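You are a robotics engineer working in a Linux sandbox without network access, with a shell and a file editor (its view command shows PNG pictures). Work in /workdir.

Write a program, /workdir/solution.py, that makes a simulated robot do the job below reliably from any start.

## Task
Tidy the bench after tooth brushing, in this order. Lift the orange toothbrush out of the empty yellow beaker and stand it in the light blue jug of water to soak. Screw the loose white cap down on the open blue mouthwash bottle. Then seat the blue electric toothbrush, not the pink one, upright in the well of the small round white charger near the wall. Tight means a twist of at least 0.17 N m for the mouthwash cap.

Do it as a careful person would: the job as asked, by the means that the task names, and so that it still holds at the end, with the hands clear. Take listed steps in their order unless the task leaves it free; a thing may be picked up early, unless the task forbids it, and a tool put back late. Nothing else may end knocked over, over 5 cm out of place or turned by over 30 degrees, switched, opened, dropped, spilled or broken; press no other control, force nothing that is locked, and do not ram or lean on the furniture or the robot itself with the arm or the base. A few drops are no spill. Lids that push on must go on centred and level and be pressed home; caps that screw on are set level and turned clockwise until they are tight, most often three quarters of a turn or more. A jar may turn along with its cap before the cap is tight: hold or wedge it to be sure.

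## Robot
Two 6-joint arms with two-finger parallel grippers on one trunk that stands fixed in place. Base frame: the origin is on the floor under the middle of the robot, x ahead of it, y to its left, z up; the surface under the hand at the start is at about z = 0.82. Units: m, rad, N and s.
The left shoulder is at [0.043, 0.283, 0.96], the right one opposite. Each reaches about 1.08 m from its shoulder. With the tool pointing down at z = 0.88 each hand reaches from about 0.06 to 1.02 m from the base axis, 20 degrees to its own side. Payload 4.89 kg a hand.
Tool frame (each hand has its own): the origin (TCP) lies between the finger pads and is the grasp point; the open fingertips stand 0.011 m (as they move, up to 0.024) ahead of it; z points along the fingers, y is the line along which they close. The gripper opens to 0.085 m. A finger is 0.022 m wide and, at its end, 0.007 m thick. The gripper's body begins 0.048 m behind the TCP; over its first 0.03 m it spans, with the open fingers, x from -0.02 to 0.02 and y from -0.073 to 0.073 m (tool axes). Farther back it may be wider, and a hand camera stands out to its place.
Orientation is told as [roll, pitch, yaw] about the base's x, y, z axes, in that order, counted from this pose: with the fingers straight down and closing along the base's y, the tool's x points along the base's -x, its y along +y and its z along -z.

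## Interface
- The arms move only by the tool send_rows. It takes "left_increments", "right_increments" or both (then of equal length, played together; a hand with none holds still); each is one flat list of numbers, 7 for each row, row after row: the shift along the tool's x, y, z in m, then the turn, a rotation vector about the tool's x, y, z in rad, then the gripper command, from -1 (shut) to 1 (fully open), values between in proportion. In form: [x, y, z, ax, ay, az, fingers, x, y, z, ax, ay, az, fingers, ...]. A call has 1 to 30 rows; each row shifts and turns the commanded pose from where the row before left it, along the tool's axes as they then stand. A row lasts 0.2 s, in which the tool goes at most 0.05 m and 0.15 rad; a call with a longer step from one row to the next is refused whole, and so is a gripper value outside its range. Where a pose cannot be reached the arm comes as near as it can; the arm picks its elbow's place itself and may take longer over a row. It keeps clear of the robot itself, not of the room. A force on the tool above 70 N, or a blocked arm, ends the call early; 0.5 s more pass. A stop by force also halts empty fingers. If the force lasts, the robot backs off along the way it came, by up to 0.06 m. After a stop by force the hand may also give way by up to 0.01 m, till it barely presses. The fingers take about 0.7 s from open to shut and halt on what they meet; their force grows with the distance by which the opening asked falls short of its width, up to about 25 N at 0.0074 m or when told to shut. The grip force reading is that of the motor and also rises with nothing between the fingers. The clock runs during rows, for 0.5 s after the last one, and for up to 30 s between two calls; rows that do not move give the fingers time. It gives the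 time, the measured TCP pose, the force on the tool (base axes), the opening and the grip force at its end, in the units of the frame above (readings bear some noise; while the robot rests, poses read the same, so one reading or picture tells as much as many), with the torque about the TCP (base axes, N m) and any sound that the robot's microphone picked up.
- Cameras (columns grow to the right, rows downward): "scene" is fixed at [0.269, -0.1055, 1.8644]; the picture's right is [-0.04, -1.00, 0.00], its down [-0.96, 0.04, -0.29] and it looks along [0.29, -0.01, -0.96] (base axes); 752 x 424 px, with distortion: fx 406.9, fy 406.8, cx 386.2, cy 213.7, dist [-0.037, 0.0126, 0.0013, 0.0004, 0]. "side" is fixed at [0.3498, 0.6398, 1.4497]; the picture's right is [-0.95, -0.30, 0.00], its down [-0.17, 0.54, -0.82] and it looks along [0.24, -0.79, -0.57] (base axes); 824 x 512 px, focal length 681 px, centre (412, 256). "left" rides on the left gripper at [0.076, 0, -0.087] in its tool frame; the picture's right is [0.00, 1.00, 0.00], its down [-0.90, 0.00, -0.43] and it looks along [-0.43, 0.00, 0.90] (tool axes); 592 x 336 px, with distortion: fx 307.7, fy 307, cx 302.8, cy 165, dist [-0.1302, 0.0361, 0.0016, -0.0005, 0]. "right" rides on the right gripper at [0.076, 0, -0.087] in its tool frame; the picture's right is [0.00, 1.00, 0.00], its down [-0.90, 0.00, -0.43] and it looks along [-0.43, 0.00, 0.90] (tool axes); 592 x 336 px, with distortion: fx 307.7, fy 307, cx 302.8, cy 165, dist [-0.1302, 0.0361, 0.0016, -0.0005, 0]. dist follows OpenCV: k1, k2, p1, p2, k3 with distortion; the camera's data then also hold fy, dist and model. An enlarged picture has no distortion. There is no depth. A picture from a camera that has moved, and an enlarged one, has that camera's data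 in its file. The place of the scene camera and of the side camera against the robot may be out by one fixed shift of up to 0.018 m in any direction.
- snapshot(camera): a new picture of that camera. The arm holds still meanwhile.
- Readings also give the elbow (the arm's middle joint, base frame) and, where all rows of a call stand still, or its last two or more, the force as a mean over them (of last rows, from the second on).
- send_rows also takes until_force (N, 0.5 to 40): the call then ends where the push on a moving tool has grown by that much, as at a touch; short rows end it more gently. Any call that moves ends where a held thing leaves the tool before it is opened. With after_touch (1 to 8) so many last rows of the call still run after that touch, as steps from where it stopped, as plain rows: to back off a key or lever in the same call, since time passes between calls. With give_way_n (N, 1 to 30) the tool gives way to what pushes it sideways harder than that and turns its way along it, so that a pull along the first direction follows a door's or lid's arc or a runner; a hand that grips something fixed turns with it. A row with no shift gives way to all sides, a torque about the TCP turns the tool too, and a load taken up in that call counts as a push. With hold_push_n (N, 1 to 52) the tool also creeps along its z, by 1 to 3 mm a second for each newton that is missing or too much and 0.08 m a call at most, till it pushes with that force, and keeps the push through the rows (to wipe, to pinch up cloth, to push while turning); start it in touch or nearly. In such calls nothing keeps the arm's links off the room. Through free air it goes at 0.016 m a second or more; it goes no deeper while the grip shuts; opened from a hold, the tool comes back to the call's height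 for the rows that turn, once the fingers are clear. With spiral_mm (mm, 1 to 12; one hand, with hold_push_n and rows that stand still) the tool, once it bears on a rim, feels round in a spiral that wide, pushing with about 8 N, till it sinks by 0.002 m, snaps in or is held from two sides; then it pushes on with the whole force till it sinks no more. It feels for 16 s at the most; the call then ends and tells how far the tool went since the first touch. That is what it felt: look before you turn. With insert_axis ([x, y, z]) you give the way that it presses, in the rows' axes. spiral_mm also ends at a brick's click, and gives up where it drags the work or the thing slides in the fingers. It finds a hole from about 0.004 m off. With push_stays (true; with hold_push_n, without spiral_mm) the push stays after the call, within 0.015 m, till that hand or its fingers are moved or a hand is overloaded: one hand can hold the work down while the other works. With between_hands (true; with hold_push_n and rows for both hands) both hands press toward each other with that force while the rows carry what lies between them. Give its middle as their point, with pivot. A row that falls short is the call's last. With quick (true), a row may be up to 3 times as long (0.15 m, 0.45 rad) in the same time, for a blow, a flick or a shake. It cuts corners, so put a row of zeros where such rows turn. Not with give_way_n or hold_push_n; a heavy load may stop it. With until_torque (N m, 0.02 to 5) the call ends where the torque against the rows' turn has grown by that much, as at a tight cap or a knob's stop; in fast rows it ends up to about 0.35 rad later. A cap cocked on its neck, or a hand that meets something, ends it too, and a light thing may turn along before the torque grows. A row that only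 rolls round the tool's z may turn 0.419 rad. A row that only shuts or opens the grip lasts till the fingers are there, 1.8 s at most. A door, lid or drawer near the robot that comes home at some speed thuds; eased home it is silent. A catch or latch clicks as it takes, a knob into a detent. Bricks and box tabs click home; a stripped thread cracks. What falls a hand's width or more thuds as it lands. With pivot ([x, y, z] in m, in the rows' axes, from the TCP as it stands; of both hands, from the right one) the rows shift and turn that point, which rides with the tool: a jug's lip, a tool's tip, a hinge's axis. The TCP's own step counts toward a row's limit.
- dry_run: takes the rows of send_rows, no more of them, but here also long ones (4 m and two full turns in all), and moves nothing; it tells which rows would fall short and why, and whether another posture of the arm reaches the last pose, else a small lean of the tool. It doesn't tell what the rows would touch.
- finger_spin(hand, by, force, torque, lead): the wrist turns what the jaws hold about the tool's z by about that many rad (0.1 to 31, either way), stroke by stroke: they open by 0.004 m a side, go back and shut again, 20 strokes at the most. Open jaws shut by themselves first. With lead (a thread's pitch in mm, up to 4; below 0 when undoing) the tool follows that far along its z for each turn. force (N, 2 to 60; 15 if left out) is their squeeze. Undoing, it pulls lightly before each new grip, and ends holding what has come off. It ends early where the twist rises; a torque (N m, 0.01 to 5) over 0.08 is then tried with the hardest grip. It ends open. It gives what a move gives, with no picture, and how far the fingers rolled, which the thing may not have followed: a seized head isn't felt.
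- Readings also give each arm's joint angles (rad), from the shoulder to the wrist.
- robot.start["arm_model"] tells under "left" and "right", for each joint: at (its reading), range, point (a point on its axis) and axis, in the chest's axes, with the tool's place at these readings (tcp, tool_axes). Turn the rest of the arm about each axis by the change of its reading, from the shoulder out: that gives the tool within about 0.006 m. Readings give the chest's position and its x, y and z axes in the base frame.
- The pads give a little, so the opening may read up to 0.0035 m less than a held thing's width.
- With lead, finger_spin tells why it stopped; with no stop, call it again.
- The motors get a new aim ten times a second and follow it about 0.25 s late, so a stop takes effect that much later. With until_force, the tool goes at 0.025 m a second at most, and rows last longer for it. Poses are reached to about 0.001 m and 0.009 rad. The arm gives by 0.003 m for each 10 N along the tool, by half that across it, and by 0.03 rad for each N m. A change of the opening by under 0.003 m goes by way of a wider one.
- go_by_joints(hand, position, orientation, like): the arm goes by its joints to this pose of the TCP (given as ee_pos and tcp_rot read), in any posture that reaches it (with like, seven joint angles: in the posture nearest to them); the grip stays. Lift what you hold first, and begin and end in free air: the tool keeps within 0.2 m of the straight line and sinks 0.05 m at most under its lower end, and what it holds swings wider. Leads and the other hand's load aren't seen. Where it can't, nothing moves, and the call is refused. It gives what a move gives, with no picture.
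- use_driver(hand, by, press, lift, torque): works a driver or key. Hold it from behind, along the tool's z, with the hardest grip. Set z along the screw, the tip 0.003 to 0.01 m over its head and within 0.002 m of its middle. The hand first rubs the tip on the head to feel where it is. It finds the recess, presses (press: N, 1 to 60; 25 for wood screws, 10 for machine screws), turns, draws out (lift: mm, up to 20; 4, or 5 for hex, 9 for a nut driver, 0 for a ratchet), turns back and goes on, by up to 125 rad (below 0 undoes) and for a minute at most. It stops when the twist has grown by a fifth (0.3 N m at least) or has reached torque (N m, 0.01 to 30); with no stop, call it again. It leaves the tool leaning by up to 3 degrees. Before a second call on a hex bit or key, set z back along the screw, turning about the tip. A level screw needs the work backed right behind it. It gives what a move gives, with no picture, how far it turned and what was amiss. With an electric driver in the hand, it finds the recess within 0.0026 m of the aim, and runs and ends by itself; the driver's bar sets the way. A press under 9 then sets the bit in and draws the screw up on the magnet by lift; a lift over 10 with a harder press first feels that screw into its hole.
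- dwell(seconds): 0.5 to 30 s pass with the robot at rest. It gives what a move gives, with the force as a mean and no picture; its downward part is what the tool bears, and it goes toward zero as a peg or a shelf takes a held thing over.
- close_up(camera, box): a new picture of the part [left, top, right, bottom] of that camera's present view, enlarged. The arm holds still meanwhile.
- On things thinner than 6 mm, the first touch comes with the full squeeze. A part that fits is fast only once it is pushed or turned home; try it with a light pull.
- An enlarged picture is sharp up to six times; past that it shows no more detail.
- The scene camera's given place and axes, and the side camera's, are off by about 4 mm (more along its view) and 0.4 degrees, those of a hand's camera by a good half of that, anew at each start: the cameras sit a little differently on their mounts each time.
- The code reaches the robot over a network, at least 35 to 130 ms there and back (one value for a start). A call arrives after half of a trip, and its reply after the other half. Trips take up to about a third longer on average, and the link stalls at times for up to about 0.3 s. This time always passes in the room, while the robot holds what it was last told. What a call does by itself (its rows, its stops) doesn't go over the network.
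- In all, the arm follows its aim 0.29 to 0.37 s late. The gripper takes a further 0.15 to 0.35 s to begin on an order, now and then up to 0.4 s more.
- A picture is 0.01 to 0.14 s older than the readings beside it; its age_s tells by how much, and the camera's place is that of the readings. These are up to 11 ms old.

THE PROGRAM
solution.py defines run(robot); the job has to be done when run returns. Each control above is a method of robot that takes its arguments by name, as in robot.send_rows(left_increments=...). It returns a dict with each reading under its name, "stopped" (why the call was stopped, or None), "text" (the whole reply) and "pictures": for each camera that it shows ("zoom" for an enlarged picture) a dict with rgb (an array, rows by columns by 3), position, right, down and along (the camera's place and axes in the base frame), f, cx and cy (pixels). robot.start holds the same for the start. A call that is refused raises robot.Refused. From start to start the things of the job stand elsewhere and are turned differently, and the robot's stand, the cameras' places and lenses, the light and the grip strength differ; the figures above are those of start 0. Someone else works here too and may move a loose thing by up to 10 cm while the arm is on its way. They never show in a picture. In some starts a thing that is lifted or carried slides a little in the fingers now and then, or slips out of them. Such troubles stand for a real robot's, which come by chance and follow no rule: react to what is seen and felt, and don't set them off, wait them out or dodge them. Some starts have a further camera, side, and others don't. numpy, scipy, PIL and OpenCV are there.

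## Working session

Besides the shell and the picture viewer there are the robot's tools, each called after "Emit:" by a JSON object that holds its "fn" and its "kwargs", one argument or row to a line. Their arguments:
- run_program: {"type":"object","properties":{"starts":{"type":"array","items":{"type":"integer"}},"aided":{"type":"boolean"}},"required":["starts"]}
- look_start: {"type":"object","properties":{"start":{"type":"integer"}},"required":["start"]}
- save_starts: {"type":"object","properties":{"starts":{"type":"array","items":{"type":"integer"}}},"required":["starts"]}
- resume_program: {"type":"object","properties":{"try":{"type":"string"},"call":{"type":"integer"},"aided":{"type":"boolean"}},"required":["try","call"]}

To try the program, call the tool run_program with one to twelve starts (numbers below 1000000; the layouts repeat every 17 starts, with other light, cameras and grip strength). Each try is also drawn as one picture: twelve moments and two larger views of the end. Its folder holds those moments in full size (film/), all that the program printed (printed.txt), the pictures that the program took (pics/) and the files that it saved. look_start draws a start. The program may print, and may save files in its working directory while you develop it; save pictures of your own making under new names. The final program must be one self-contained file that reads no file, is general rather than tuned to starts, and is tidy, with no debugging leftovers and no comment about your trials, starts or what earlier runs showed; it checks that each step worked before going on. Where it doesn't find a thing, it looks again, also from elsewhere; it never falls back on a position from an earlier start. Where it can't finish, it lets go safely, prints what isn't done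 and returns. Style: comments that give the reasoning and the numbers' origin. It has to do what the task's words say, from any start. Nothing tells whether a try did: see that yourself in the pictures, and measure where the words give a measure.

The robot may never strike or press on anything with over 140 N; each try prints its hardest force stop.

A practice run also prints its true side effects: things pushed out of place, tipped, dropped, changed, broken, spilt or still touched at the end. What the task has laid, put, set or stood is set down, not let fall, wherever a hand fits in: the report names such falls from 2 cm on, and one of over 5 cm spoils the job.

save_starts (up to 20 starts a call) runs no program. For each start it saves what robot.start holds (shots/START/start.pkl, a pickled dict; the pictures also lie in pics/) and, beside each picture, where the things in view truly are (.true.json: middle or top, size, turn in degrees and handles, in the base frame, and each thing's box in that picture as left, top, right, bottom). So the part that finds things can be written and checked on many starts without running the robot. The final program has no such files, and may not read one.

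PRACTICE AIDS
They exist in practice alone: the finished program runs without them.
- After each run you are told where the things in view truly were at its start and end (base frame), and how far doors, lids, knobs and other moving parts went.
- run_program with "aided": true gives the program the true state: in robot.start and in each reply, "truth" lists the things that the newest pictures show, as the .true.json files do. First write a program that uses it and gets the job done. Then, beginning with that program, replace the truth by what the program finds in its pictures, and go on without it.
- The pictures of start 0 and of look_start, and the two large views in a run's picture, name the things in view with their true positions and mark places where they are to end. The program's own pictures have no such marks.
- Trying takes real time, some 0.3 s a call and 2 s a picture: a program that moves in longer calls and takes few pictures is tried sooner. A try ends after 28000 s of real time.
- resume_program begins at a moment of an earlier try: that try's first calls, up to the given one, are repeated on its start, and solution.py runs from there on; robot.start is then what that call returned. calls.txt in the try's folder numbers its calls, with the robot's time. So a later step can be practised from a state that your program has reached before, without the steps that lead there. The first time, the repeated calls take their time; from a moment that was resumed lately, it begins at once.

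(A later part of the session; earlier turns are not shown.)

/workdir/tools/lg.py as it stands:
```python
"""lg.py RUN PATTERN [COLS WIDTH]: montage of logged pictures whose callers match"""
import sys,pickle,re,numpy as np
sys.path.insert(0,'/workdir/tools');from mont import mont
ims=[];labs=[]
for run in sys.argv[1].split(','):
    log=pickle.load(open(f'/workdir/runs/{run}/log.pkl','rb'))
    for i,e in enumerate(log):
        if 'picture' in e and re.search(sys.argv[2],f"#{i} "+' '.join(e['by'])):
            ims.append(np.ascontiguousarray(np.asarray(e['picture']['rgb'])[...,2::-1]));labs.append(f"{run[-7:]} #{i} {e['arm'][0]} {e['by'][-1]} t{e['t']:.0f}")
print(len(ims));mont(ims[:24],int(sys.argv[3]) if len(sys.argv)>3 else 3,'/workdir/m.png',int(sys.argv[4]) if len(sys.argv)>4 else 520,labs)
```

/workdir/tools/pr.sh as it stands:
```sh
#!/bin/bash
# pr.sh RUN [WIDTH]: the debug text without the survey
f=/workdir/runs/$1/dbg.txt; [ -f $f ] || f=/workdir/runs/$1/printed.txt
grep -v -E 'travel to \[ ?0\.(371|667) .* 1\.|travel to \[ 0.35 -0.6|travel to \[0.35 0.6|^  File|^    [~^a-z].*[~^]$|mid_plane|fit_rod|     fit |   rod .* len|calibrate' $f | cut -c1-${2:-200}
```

View /workdir/runs/013_start0/film.png

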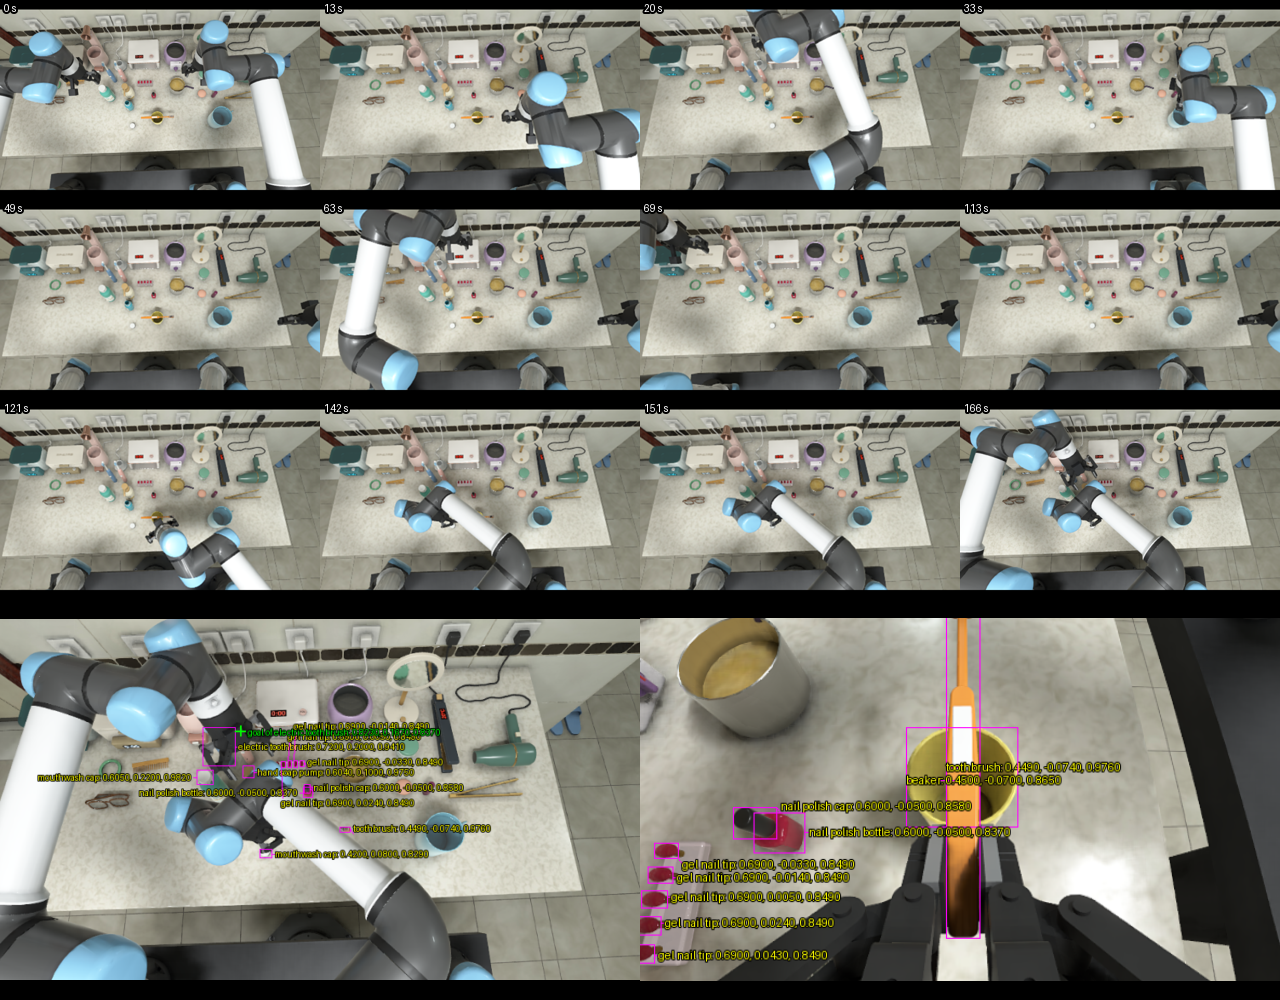

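```bash
cd /workdir && tools/pr.sh 012_start9 | grep -v survey | tail -n +70 | head -22; grep "survey orange" runs/012_start9/printed.txt; python3 tools/lg.py 012_start9 'held|rod_stays' 4 400
```

```text
  disc charger left [0.9252 0.1745 0.8627] miss 0.09 ([0.925, 0.175, 0.834], -90.0, None)
   left travel to [0.769 0.322 1.04 ] [-90.  30.] gaps [0.034, 0.037] t 543.6
   left travel to [0.683 0.113 1.04 ] [45. 30.] gaps [0.04, 0.04] t 548.2
   left travel to [0.596 0.3   1.034] [-30.  42.] gaps [0.039, 0.039] t 553.7
  rod electric toothbrush [0.7696 0.1989 0.8179 0.7695 0.1995 0.9394 0.7694 0.2002 1.0609] ([0.77, 0.2, 0.941], -90.0, 0)
    grip [-98.  48.] 0.033 stand 0.019
    grip [-98.  58.] 0.034 stand 0.012
    grip [-98.  42.] 0.032 stand 0.033
   left travel to [0.776 0.249 1.002] [-98.  48.] gaps [0.036, 0.026] t 558.1
  stays electric toothbrush [-0.0001 -0.0003] [-0.     0.     0.003] ([0.77, 0.2, 0.941], -90.0, 0)
   right travel to [0.632 0.2   1.086] [ 0. 30.] gaps [0.04] t 573.8
  held electric toothbrush foot moved [-1.0929 -3.0223 -0.0004] turned -3.1 mid [0.7705 0.2036 0.9988] ([0.771, 0.201, 1.001], -90.0, 0)
   left travel to [0.924 0.176 1.041] [-22.  45.] gaps [0.009, 0.034, 0.023] t 585.7
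   right travel to [0.809 0.058 1.078] [45. 18.] gaps [0.04, 0.025] t 591.6
  stays charger [0.9254 0.1753 0.8627] [0.9252 0.1745 0.8627] ([0.925, 0.175, 0.834], -90.0, None)
   right travel to [0.843 0.033 1.075] [60. 42.] gaps [0.028] t 597.8
  held electric toothbrush foot moved [-3.4885  1.4753 -6.9969] turned 1.8 mid [0.9248 0.1744 1.0127] ([0.928, 0.174, 1.022], -15.0, 3)
  short by -0.011467700269883863 [ 0.3 -0.4 -1.3] 0.0269
   right travel to [0.809 0.058 1.078] [45. 18.] gaps [0.04, 0.025] t 622.1
  stays charger [0.9252 0.1752 0.8627] [0.9252 0.1745 0.8627] ([0.925, 0.175, 0.834], -90.0, None)
   right travel to [0.842 0.034 1.074] [60. 42.] gaps [0.026] t 628.2
  held electric toothbrush foot moved [0.2298 0.3414 0.0003] turned 0.3 mid [0.9246 0.1745 1.0188] ([0.927, 0.175, 1.028], -15.0, 2)
  survey orange toothbrush [([0.499, -0.009, 0.922], None)] ([0.5, -0.072, 0.918], -90.0, 0)
  survey orange toothbrush [([0.496, -0.011, 0.926], None)] ([0.5, -0.072, 0.918], -90.0, 0)
  survey orange toothbrush [([0.502, -0.011, 0.915], None)] ([0.5, -0.072, 0.918], -90.0, 0)
13
```

View /workdir/m.png

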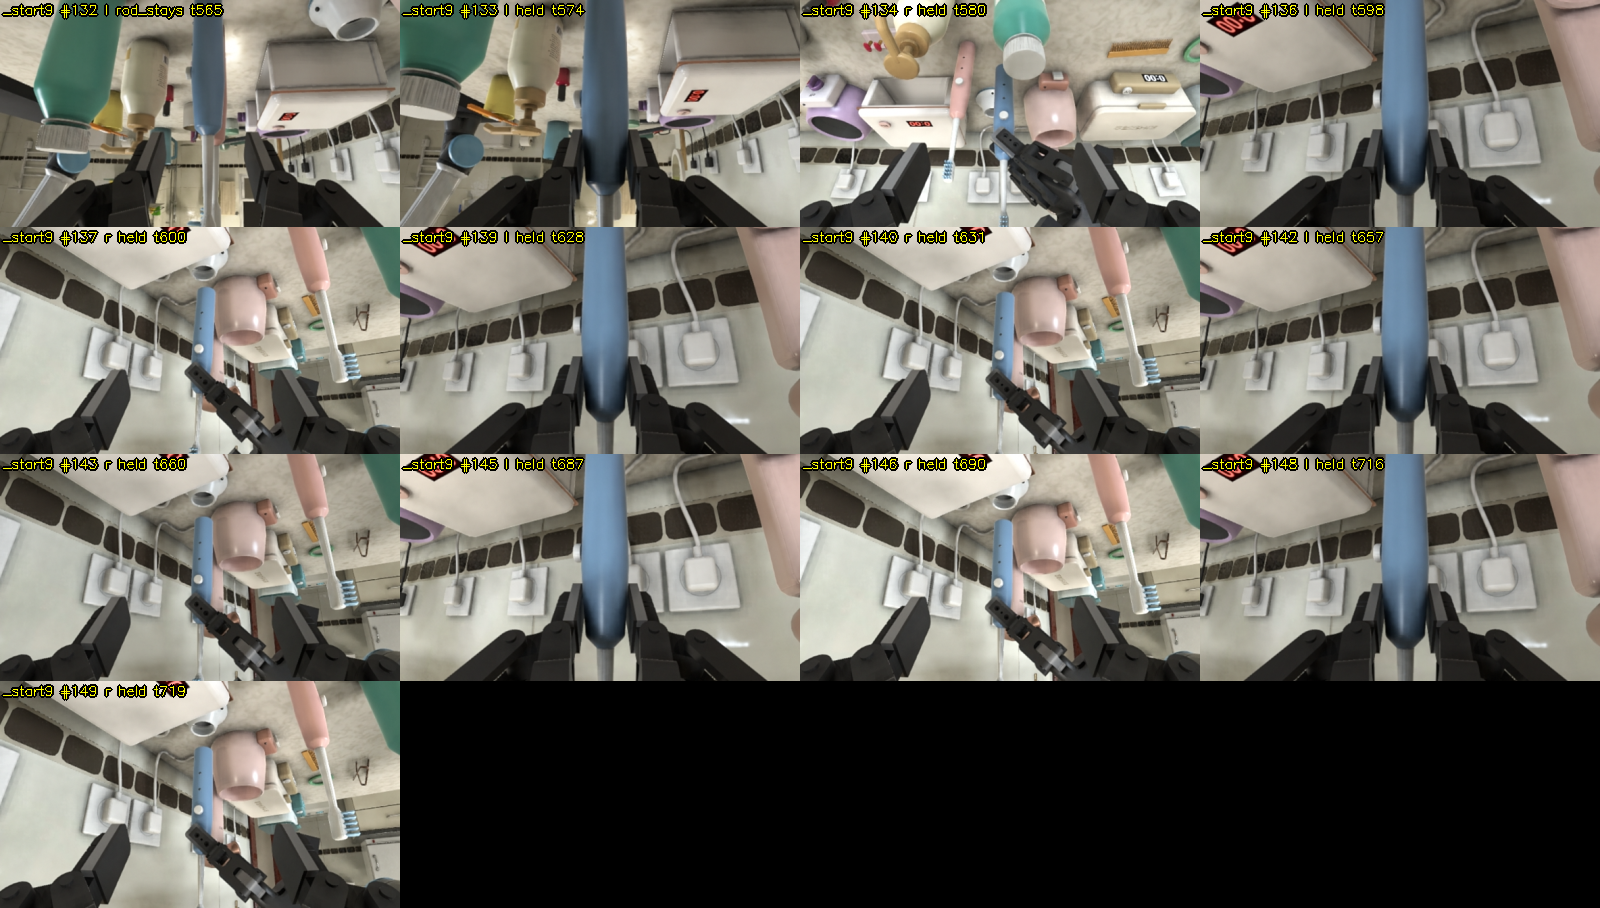

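```bash
cd /workdir && wc -l dev/*.py tools/* && cat tools/build.py && cat dev/p1_motion.py
```

```text
   111 dev/core.py
    18 dev/dbg.py
    68 dev/kin.py
   552 dev/p1_motion.py
    52 dev/p1b_things.py
   392 dev/p2_vision.py
   242 dev/p3_sight.py
   344 dev/p4_job.py
    29 dev/x1.py
    25 dev/x2.py
    23 dev/x3.py
    56 dev/x4.py
    21 dev/x5.py
     5 tools/build.py
    15 tools/hm.py
    51 tools/kin.py
    10 tools/lg.py
    16 tools/mont.py
    17 tools/off.py
    19 tools/off2.py
     4 tools/pr.sh
    24 tools/rect.py
    28 tools/scan.py
    12 tools/summ.py
  2134 total
"""build.py [final]: concatenate the parts into solution.py"""
import sys,re
s=''.join(open(f'/workdir/dev/{n}.py').read() for n in('p1_motion','dbg','p1b_things','p2_vision','p3_sight','p4_job'))
if 'final' in sys.argv: s=re.sub(r'^ *#DBG\n.*?^ *#END\n','',s,flags=re.S|re.M)
open('/workdir/solution.py','w').write(s);compile(s,'solution.py','exec');print(s.count('\n'),'lines')
import functools
import itertools
from typing import NamedTuple

import cv2
import numpy as np
from scipy import ndimage
from scipy.optimize import least_squares
from scipy.sparse.csgraph import dijkstra
from scipy.spatial.transform import Rotation

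# ---------------------------------------------------------------------------
# Geometry. A pose is (x, y, z, yaw, pitch): the fingers always close along a
# level line. Pitch 0 points them down; a positive pitch points them toward the
# heading `yaw` with the camera underneath, a negative one away from it with
# the camera on top.
# ---------------------------------------------------------------------------
deg = np.radians
UP = np.array([0.0, 0.0, 1.0])
FINGERS_DOWN = np.diag([-1.0, 1.0, -1.0])
BENCH = 0.82                                # height of the bench, from the brief
FULL_OPEN = 0.085
CAMERA_AT = np.array([0.076, 0.0, -0.087])  # hand camera in the tool frame
CAMERA_SQUINT = deg(25.5)                   # its view leans this far toward the fingers


class Trouble(Exception):
    """A step did not go as planned; the message says what was seen or felt."""


def unit(v):
    v = np.asarray(v, float)
    return v / np.linalg.norm(v, axis=-1, keepdims=True)


def turn(axis, angle):
    """Rotation matrix about an axis, or a stack of them for an array of angles."""
    return Rotation.from_rotvec(np.multiply.outer(angle, np.asarray(axis, float))).as_matrix()


def angle_about(axis, a, b):
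    """The signed turn about `axis` that takes a to b."""
    def dot(u, v):
        return np.sum(u * v, -1)
    return np.arctan2(dot(np.cross(a, b), axis), dot(a, b) - dot(a, axis) * dot(b, axis))


def wrap(angle):
    return (angle + np.pi) % (2 * np.pi) - np.pi


def heading(angle):
    return np.array([np.cos(angle), np.sin(angle), 0.0])


def bearing(v):
    return np.arctan2(v[1], v[0])


def apart(a, b):
    """Level distance between two places."""
    return float(np.hypot(a[0] - b[0], a[1] - b[1]))


def make_pose(point, yaw, pitch):
    return np.array([*point, yaw, pitch], float)


def tool_axes(pose):
    pose = np.asarray(pose)
    return turn(UP, pose[..., 3]) @ turn([0, 1, 0], -pose[..., 4]) @ FINGERS_DOWN


def shifted(pose, by):
    return pose + np.concatenate([by, np.zeros_like(by)[..., :2]], -1)


def raised(pose, by):
    return shifted(pose, by * UP)


def backed(pose, by):
    """The pose drawn back along its own fingers."""
    return shifted(pose, -by * tool_axes(pose)[..., 2])


def camera_axes(pose):
    """Columns: the hand picture's right, its down, and the line of sight."""
    return tool_axes(pose) @ turn([0, 1, 0], -CAMERA_SQUINT) @ turn(UP, np.pi / 2)


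def view_pose(target, distance, yaw, slant):
    """The hand camera looks at `target`, its view slanted off plumb toward `yaw`."""
    pose = make_pose(target, yaw, slant - CAMERA_SQUINT)
    sight = np.sin(slant) * heading(yaw) - np.cos(slant) * UP
    return shifted(pose, -distance * sight - tool_axes(pose) @ CAMERA_AT)


def dense(way, step, swing):
    """Poses along straight legs through `way`, at most `step` m and `swing` rad apart."""
    out = [way[0]]
    for a, b in zip(way, way[1:]):
        count = max(np.linalg.norm((b - a)[:3]) / step, np.linalg.norm((b - a)[3:]) / swing)
        out.extend(np.linspace(a, b, int(np.ceil(max(count, 1))) + 1)[1:])
    return np.array(out)


# ---------------------------------------------------------------------------
# Clearance. The robot is a cloud of balls (x, y, z, radius); the things on the
# bench are upright posts (x, y, radius, top).
# ---------------------------------------------------------------------------
ROOMY = 0.04        # a gap beyond which more is no better
NARROW = 0.004      # the least gap to pass: a little more than the map's error


def beads(a, b, radius, gap=None):
    count = int(np.linalg.norm(np.subtract(b, a)) / (gap or 0.8 * radius)) + 2
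    return np.c_[np.linspace(a, b, count), np.full(count, radius)]


def dots(points):
    """Each point as a cloud of one ball of no size."""
    return np.c_[points, np.zeros(len(points))][:, None]


def fingertip(width):
    """How far the tips stand ahead of the TCP: the linkage swings them forward as it shuts."""
    return np.interp(width, [0.03, 0.04, 0.06, 0.085], [0.024, 0.023, 0.019, 0.011])


@functools.lru_cache
def hand_balls(width):
    """The hand's outline in the tool frame, as measured in side and front views of it."""
    tip, half = fingertip(width), width / 2
    parts = [beads([0, 0, -0.125], [0, 0, -0.2], 0.042),              # body and flange
             beads([0, -0.022, -0.072], [0, 0.022, -0.072], 0.026),    # palm
             beads([-0.044, 0, -0.098], [-0.044, 0, -0.106], 0.024),   # cable box
             beads([0.04, 0, -0.12], [0.07, 0, -0.105], 0.008, 0.015),  # camera stalk
             [[0.081, 0, -0.098, 0.021]]]                              # camera
    for side in (1, -1):
        for x in (-0.005, 0.005):
            pad, root = [x, side * (half + 0.006), tip - 0.006], [x, side * (half + 0.007), tip - 0.036]
            joint, knuckle = [x, side * (half + 0.022), tip - 0.05], [x, side * 0.058, tip - 0.092]
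            parts += [beads(pad, root, 0.007, 0.011), beads(joint, knuckle, 0.012, 0.015),
                      [[x, side * (half + 0.007), tip - 0.048, 0.012]]]
    return np.vstack(parts)


def place(balls, origins, axes):
    """The balls carried to each of a stack of frames."""
    centres = np.einsum('nij,kj->nki', axes, balls[:, :3]) + origins[:, None]
    return np.concatenate([centres, np.broadcast_to(balls[:, 3:], centres.shape[:2] + (1,))], 2)


def nearby(balls, places, radii):
    """Which places come within ROOMY of the box around the balls; the rest need no test."""
    corners = balls.reshape(-1, 4)[:, :places.shape[1]]
    reach = (radii + balls[..., 3].max() + ROOMY)[:, None]
    return ((places > corners.min(0) - reach) & (places < corners.max(0) + reach)).all(1)


def gap_to_posts(balls, posts):
    posts = np.array(posts, float).reshape(-1, 4)
    x, y, radius, top = posts[nearby(balls, posts[:, :2], posts[:, 2])].T
    side, over = np.hypot(balls[..., :1] - x, balls[..., 1:2] - y) - radius, balls[..., 2:3] - top
    gap = np.where((side > 0) & (over > 0), np.hypot(side, over), np.maximum(side, over))
    return (gap - balls[..., 3:]).min((-1, -2), initial=ROOMY)


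def gap_to_balls(balls, others):
    others = others[nearby(balls, others[:, :3], others[:, 3])]
    a, b = balls[..., :3], others[:, :3]
    squared = np.sum(a * a, -1)[..., None] + np.sum(b * b, -1) - 2 * a @ b.T
    return (np.sqrt(squared.clip(0)) - balls[..., 3:] - others[:, 3]).min((-1, -2), initial=ROOMY)


def clusters(points, cell, least):
    """The groups of at least `least` points whose cells touch, the largest first."""
    if len(points) < least:
        return []
    cells = ((points - points.min(0)) / cell).astype(int)
    filled = np.zeros(cells.max(0) + 1, bool)
    filled[tuple(cells.T)] = True
    labels = ndimage.label(filled, np.ones((3, 3, 3)))[0][tuple(cells.T)]
    sizes = np.bincount(labels)
    return [points[labels == label] for label in np.argsort(-sizes) if sizes[label] >= least]


class Linkage:
    """One arm's kinematics, from the arm_model that the robot gives."""
    JOINTS = [0, 1, 3, 4, 5, 6]             # the third of the seven readings is a dummy

    def __init__(self, model, chest):
        self.home, self.limits = np.array(model['at'])[self.JOINTS], np.array(model['range'])[self.JOINTS]
        self.points = p = np.array(model['point'])[self.JOINTS] + chest
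        self.axes = a = unit(np.array(model['axis'])[self.JOINTS])
        self.tcp = np.array(model['tcp']) + chest
        self.tool = Rotation.from_matrix(np.array(model['tool_axes']).T).as_matrix()
        self.wrist = w = p[4] + a[4] * ((p[5] - p[4]) @ a[4])    # where the last two axes cross
        elbow = p[2] + a[1] * ((p[1] - p[2]) @ a[1])

        def beyond(start, end):             # a joint's housing ends past the crossing of the axes
            return end + 0.018 * unit(end - start)
        self.links = {1: np.vstack([beads(p[1], elbow, 0.062), beads(elbow, p[2], 0.062)]),
                      2: beads(p[2], p[3], 0.046),
                      3: beads(beyond(p[4], p[3]), p[4], 0.046),
                      4: np.vstack([beads(beyond(w, p[4]), w, 0.046), beads(p[5], beyond(p[5], w), 0.046)])}

    def balls(self, joints):
        axes, origins, out = np.tile(np.eye(3), (len(joints), 1, 1)), np.zeros((len(joints), 3)), []
        for i in range(5):
            step = turn(self.axes[i], joints[:, i] - self.home[i])
            origins = origins + np.einsum('nij,nj->ni', axes, self.points[i] - step @ self.points[i])
            axes = axes @ step
            if i in self.links:
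                out.append(place(self.links[i], origins, axes))
        return np.concatenate(out, 1)

    def solve(self, poses):
        """Joint angles for the poses in the posture of the start, and the room each has to spare."""
        p, a, across = self.points, self.axes, self.axes[1]

        def flat(v, axis):
            return v - np.multiply.outer(v @ axis, axis)
        spin = tool_axes(poses) @ self.tool.T
        # The wrist keeps a fixed offset from the plane of the arm, which gives the first joint.
        wrist = poses[:, :3] + spin @ (self.wrist - self.tcp) - p[0]
        offset = across @ (self.wrist - p[0]) / np.linalg.norm(flat(wrist, a[0]), axis=1)
        side = np.sign(angle_about(a[0], across, self.wrist - p[0]))
< truncated lines 288-307 >
...s it would 0.3 m from its joint.
        stops = np.minimum(joints - self.limits[:, 0], self.limits[:, 1] - joints).min(1)
        angle = np.min([stops - 0.1, 0.75 - np.abs(offset), np.abs(np.sin(joints[:, 4])) - 0.22], 0)
        stretch = np.linalg.norm(upper) + np.linalg.norm(fore) - np.linalg.norm(reach, axis=1)
        return joints, np.minimum(0.3 * angle, stretch - 0.005)

    def unwound(self, poses):
        """The poses with their yaw counted as the wrist rolls, so that no turn between them passes its stop."""
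        rolled = (self.solve(poses)[0] - self.home)[:, [0, 5]] @ (self.axes[[0, 5]] @ UP)
        rolled += bearing(self.tool[:, 1]) - np.pi / 2
        return np.c_[poses[:, :3], rolled + wrap(poses[:, 3] - rolled), poses[:, 4]]


class Room:
    """What stands where: a map of the bench, and named posts for the things of the job."""
    CELL, CORNER, SHAPE = 0.006, np.array([0.05, -0.84, BENCH]), (195, 281, 70)
    MAST = (-0.02, 0.0, 0.06, 2.0)          # the robot's own camera mast

    def __init__(self):
        self.posts, self.points = {}, np.zeros((0, 3))
        self.wall, self.distance = np.inf, np.ones(self.SHAPE)

    def reset(self, points):
        """Begin anew with the points of a survey; the farthest of them lie on the wall."""
        self.posts, self.points = {}, points
        self.wall = np.median(points[points[:, 0] > np.percentile(points[:, 0], 99.5) - 0.04, 0])

    def stand(self, thing, spot):
        self.posts[thing.name] = [(*spot[:2], *post) for post in thing.outline]

    def lay(self, rod, line):
        self.posts[rod.name] = [(x, y, r, z + r) for x, y, z, r in line.balls(rod)]

    def chart(self):
        """Map the points that belong to no named post; all that lies under a point counts as solid."""
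        posts = [post for group in self.posts.values() for post in group]
        # Matching smears a thing's edge by up to 0.012 m, and raises the bench a little beside it.
        points = self.points[gap_to_posts(dots(self.points), posts) > np.where(self.points[:, 2] < BENCH + 0.03, 0.03, 0.012)]
        # The stray points that are left come in specks of half the size of a brush head at most.
        self.points = points = np.vstack(clusters(points, 0.006, 60))
        cells = np.round((points - self.CORNER) / self.CELL).astype(int)
        cells = cells[((cells >= 0) & (cells < self.SHAPE)).all(1)]
        tops = np.full(self.SHAPE[:2], -1)
        np.maximum.at(tops, tuple(cells[:, :2].T), cells[:, 2])
        self.distance = ndimage.distance_transform_edt(np.arange(self.SHAPE[2]) > tops[..., None], self.CELL)

    def gap(self, balls, skip=()):
        cells = np.moveaxis((balls[..., :3] - self.CORNER) / self.CELL, -1, 0)
        gap = (ndimage.map_coordinates(self.distance, cells, order=1, mode='nearest') - balls[..., 3]).min(-1)
        posts = [post for name, group in self.posts.items() if name not in skip for post in group]
        gap = np.minimum(gap, gap_to_posts(balls, [self.MAST, *posts]))
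        if 'bench' not in skip:
            # The bench's height is known far better than the places of the things.
            gap = np.minimum(gap, (balls[..., 2] - balls[..., 3]).min(-1) - BENCH + 0.015)
        # The shelf stands 0.12 m out from the wall, its underside 0.43 m above the bench.
        to_wall = self.wall - balls[..., 0]
        to_shelf = np.hypot((to_wall - 0.12).clip(0), (BENCH + 0.43 - balls[..., 2]).clip(0))
        return np.minimum(gap, (np.minimum(to_wall, to_shelf) - balls[..., 3]).min(-1))


# ---------------------------------------------------------------------------
# Motion
# ---------------------------------------------------------------------------
class Link:
    """The line to the robot, with its newest readings."""

    def __init__(self, robot):
        self.robot, self.readings = robot, robot.start

    def call(self, name, **arguments):
        try:
            reply = getattr(self.robot, name)(**arguments)
        except self.robot.Refused as refusal:
            raise Trouble(f'{name} was refused: {refusal}') from refusal
        if 'left_ee_pos' in reply:
            self.readings = reply
        #DBG
        if reply.get('stopped'): print('   stopped:', reply['stopped'][:150])
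        note_truth(reply)
        #END
        return reply


class Arm:
    def __init__(self, name, link, room):
        self.name, self.link, self.room = name, link, room
        start = link.robot.start
        self.linkage = Linkage(start['arm_model'][name], np.array(start['chest position']))
        self.asked = FULL_OPEN      # the opening last commanded
        self.load = None            # balls of the held thing in the tool frame
        self.other = None
        self.mount = np.zeros(6)    # the camera's shift and turn off its stated place
        self.tint = None            # the bench's colour in this camera
        self.side = 1 if name == 'left' else -1

    def read(self, what):
        return np.array(self.link.readings[f'{self.name}_{what}'], float)

    @property
    def width(self):
        return float(self.read('width'))

    @property
    def axes(self):
        return Rotation.from_euler('xyz', self.read('tcp_rot')).as_matrix() @ FINGERS_DOWN

    @property
    def pose(self):
        _, closing, along = self.axes.T
        yaw = bearing(closing) - np.pi / 2
        return make_pose(self.read('ee_pos'), wrap(yaw), np.arctan2(along @ heading(yaw), -along[2]))

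    def to_tool(self, point):
        return (np.asarray(point) - self.read('ee_pos')) @ self.axes

    def to_base(self, point):
        return self.read('ee_pos') + np.asarray(point) @ self.axes.T

    # ----- planning -----
    def body(self, poses, width):
        """Balls of the arm and hand at each pose, and the room that the arm itself leaves there."""
        joints, spare = self.linkage.solve(poses)
        hand = place(hand_balls(width), poses[:, :3], tool_axes(poses))
        base = self.linkage.points[0]
        room = np.minimum(spare, gap_to_posts(hand, [(*base[:2], 0.1, base[2] + 0.08)]))
        return np.concatenate([self.linkage.balls(joints), hand], 1), room

    @functools.lru_cache
    def body_at(self, pose, width):
        return self.body(np.array([pose]), width)[0][0]

    @property
    def balls(self):
        """The arm as it stands."""
        return self.body_at(tuple(self.pose), self.width)

    def bear(self, balls):
        """Note that the hand holds a thing that fills these balls now."""
        self.load = np.c_[self.to_tool(balls[:, :3]), balls[:, 3]]

    def carried(self, poses):
        """Balls of the held thing at each pose; none for an empty hand."""
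        return place(np.zeros((0, 4)) if self.load is None else self.load, poses[:, :3], tool_axes(poses))

    def gaps(self, poses, width=None, skip=(), other=None):
        """Least distance at each pose to the room and to the other arm; below 0 where out of reach."""
        balls, room = self.body(poses, width or self.asked or self.width)
        gap = np.minimum(room, self.room.gap(balls, skip))
        if self.load is not None and 'load' not in skip:
            gap = np.minimum(gap, self.room.gap(self.carried(poses), (*skip, 'bench')))
        if 'arm' not in skip:
            # The other arm's place is known exactly, and the balls of both are drawn generously.
            if other is None:
                other = np.vstack([self.other.balls, *self.other.carried(self.other.pose[None])])
            gap = np.minimum(gap, gap_to_balls(np.concatenate([balls, self.carried(poses)], 1), other) + 0.006)
        return gap

    def entry_gaps(self, poses, *details, **options):
        """Least gap on the last 0.06 m to each pose, along the fingers."""
        return np.min([self.gaps(backed(poses, by), *details, **options) for by in (0, 0.03, 0.06)], 0)

    def route(self, goal, narrow):
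        """A way from here to the goal as (pose, least gap on the leg to it) for each leg, or None.

        The stations are the two ends, each also drawn back, drawn in and lifted. A leg
        costs its length, and more the narrower it is. It is taken to be as roomy as its
        stations till the cheapest way uses it; only then is it tested.
        """
        ends = np.array([self.pose, goal])
        offsets = itertools.product((0, 0.06), (0, 0.08, 0.18), (0, 0.04, 0.1, 0.17, 0.25, 0.33))
        inward = unit((self.linkage.points[0] - ends[:, :3]) * [1, 1, 0])
        stations = self.linkage.unwound(np.vstack([shifted(backed(ends, back), drawn * inward + rise * UP)
                                                   for back, drawn, rise in offsets]))
        # Half way, high up and well within reach, the hand can make any turn.
        hub = make_pose([0.47, np.clip(ends[:, 1].mean(), -0.35, 0.35), 1.25], *stations[:2, 3:].mean(0))
        stations = np.vstack([stations, hub])
        room = self.gaps(stations)
        least = np.full((len(stations), 1), narrow)
        least[0] = min(narrow, room[0] - 0.002)         # it may begin as narrow as the arm now stands
        gaps, tested = np.minimum.outer(room, room), set()
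        lengths = np.linalg.norm((stations[:, None] - stations) * [1, 1, 1, 0.12, 0.12], axis=2) + 0.02
        while len(tested) < 120:
            costs = np.where(gaps >= least, lengths * (1 + ((ROOMY - gaps) / 0.012).clip(0) ** 3), np.inf)
            before, path = dijkstra(costs, indices=0, return_predecessors=True)[1], [1]
            if before[1] < 0:
                break
            while path[0]:
                path.insert(0, before[path[0]])
            legs = list(zip(path, path[1:]))
            if tested.issuperset(legs):
                return [(stations[b], gaps[a, b]) for a, b in legs]
            for a, b in set(legs) - tested:
                gaps[a, b] = self.gaps(dense(stations[[a, b]], 0.015, 0.1)).min()
                tested.add((a, b))
        return None

    # ----- moving -----
    def send(self, rows, **options):
        grip = 2 * self.asked / FULL_OPEN - 1
        flat = [float(value) for row in rows for value in (*row, grip)]
        return self.link.call('send_rows', **{f'{self.name}_increments': flat}, **options)

    def follow(self, way, step=0.04, swing=0.13, **options):
        """Play straight legs from the present pose through `way`; returns why it stopped, if it did."""
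        poses = dense([make_pose(self.pose[:3], way[0][3] + wrap(self.pose[3] - way[0][3]), self.pose[4]), *way],
                      step, swing)[1:]
        # 29 rows and a still one, in which the arm settles, make a call. Each call
        # starts from the measured pose, so errors do not add up.
        for first in range(0, len(poses), 29):
            point, axes, rows = self.read('ee_pos'), self.axes, []
            for pose in poses[first:first + 29]:
                new = tool_axes(pose)
                rows.append([*(pose[:3] - point) @ axes, *Rotation.from_matrix(axes.T @ new).as_rotvec()])
                point, axes = pose[:3], new
            stopped = self.send(rows + [np.zeros(6)], **options)['stopped']
            if stopped or self.miss(pose) > 0.008:
                return stopped or 'it fell short'
        return None

    def miss(self, pose):
        """How far the hand is off a pose, a turn counting as it would 0.15 m from the TCP."""
        twist = Rotation.from_matrix(self.axes.T @ tool_axes(pose)).magnitude()
        return max(np.linalg.norm(pose[:3] - self.pose[:3]), 0.15 * twist)

    def move(self, *way, **options):
        stopped = self.follow(way, **options)
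        if stopped:
            raise Trouble(f'the {self.name} arm did not arrive: {stopped}')

    def settle(self, pose, within=0.0008):
        """Long moves land 1 to 2 mm off, short ones 0.5 mm: creep onto the pose."""
        for _ in range(3):
            if self.miss(pose) < within:
                break
            self.move(pose)

    def try_travel(self, goal, narrow=NARROW):
        """Go to the goal if there is a clear way; says whether there was."""
        legs = self.route(goal, narrow)
        #DBG
        print(f'   {self.name} travel to', np.round(goal[:3], 3), np.degrees(goal[3:]).round(), 'gaps', legs and [round(float(g), 3) for _, g in legs], 't', self.link.readings['t'])
        #END
        if legs:
            way = [self.linkage.unwound(self.pose[None])[0]]
            for station, gap in legs:
                # The arm trails its aim and so cuts corners: slow down where it is narrow, and with a load.
                step = np.clip(gap + 0.008, 0.012, 0.04 if self.load is None else 0.025)
                way += [*dense([way[-1], station], step, 3.3 * step)[1:], station]
            self.move(*way[1:-1], step=0.045, swing=0.14)
        return bool(legs)

    def travel(self, goal):
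        self.travel_to_best(goal[None], np.zeros(1))

    def travel_to_best(self, poses, scores, narrow=NARROW):
        """Go to the best of the poses to which there is a way, if need be once the other arm has made room."""
        for _ in range(2):
            left = np.array(scores, float)
            for _ in range(8):
                best = int(np.argmax(left))
                if left[best] == -np.inf:
                    break
                if self.try_travel(poses[best], narrow):
                    return best
                # What blocks the way to one pose blocks that to its neighbours too.
                left[(np.linalg.norm((poses - poses[best])[:, :3], axis=1) < 0.1)
                     & (np.abs(wrap(poses[:, 3] - poses[best, 3])) < 0.4)] = -np.inf
            if self.other.load is not None or self.other.parked or not self.other.try_travel(self.other.berth):
                break
        raise Trouble(f'there is no clear way for the {self.name} arm')

    @property
    def berth(self):
        """High up and out to its own side, clear of the bench and of the other arm's work."""
        return make_pose([0.35, 0.6 * self.side, 1.2], 0, 0)

    @property
    def parked(self):
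        return self.miss(self.berth) < 0.01

    def park(self):
        if not self.parked:
            self.asked = FULL_OPEN
            self.travel(self.berth)

    def rise(self):
        """Straight up: the one way that is safe when the map is out of date."""
        way = np.array([raised(self.pose, by) for by in np.arange(0, 0.16, 0.01)])
        gaps = self.gaps(way)
        free = np.logical_and.accumulate((gaps > min(NARROW, gaps[0] - 0.002)) & (way[:, 2] < 1.2))
        if free[1]:
            self.move(way[free][-1], step=0.02)

    def set_fingers(self, width):
        self.asked = width
        self.send([np.zeros(6)] * 2)
        return self.width

    def feel_down(self, depth, force):
        """Sink by up to `depth` till the push grows by `force`; says whether it did.

        A stop takes effect 0.3 s late, so rows of 1.2 mm overshoot by under 2 mm.
        """
        return self.follow([raised(self.pose, -depth)], step=0.0012, until_force=force)
```

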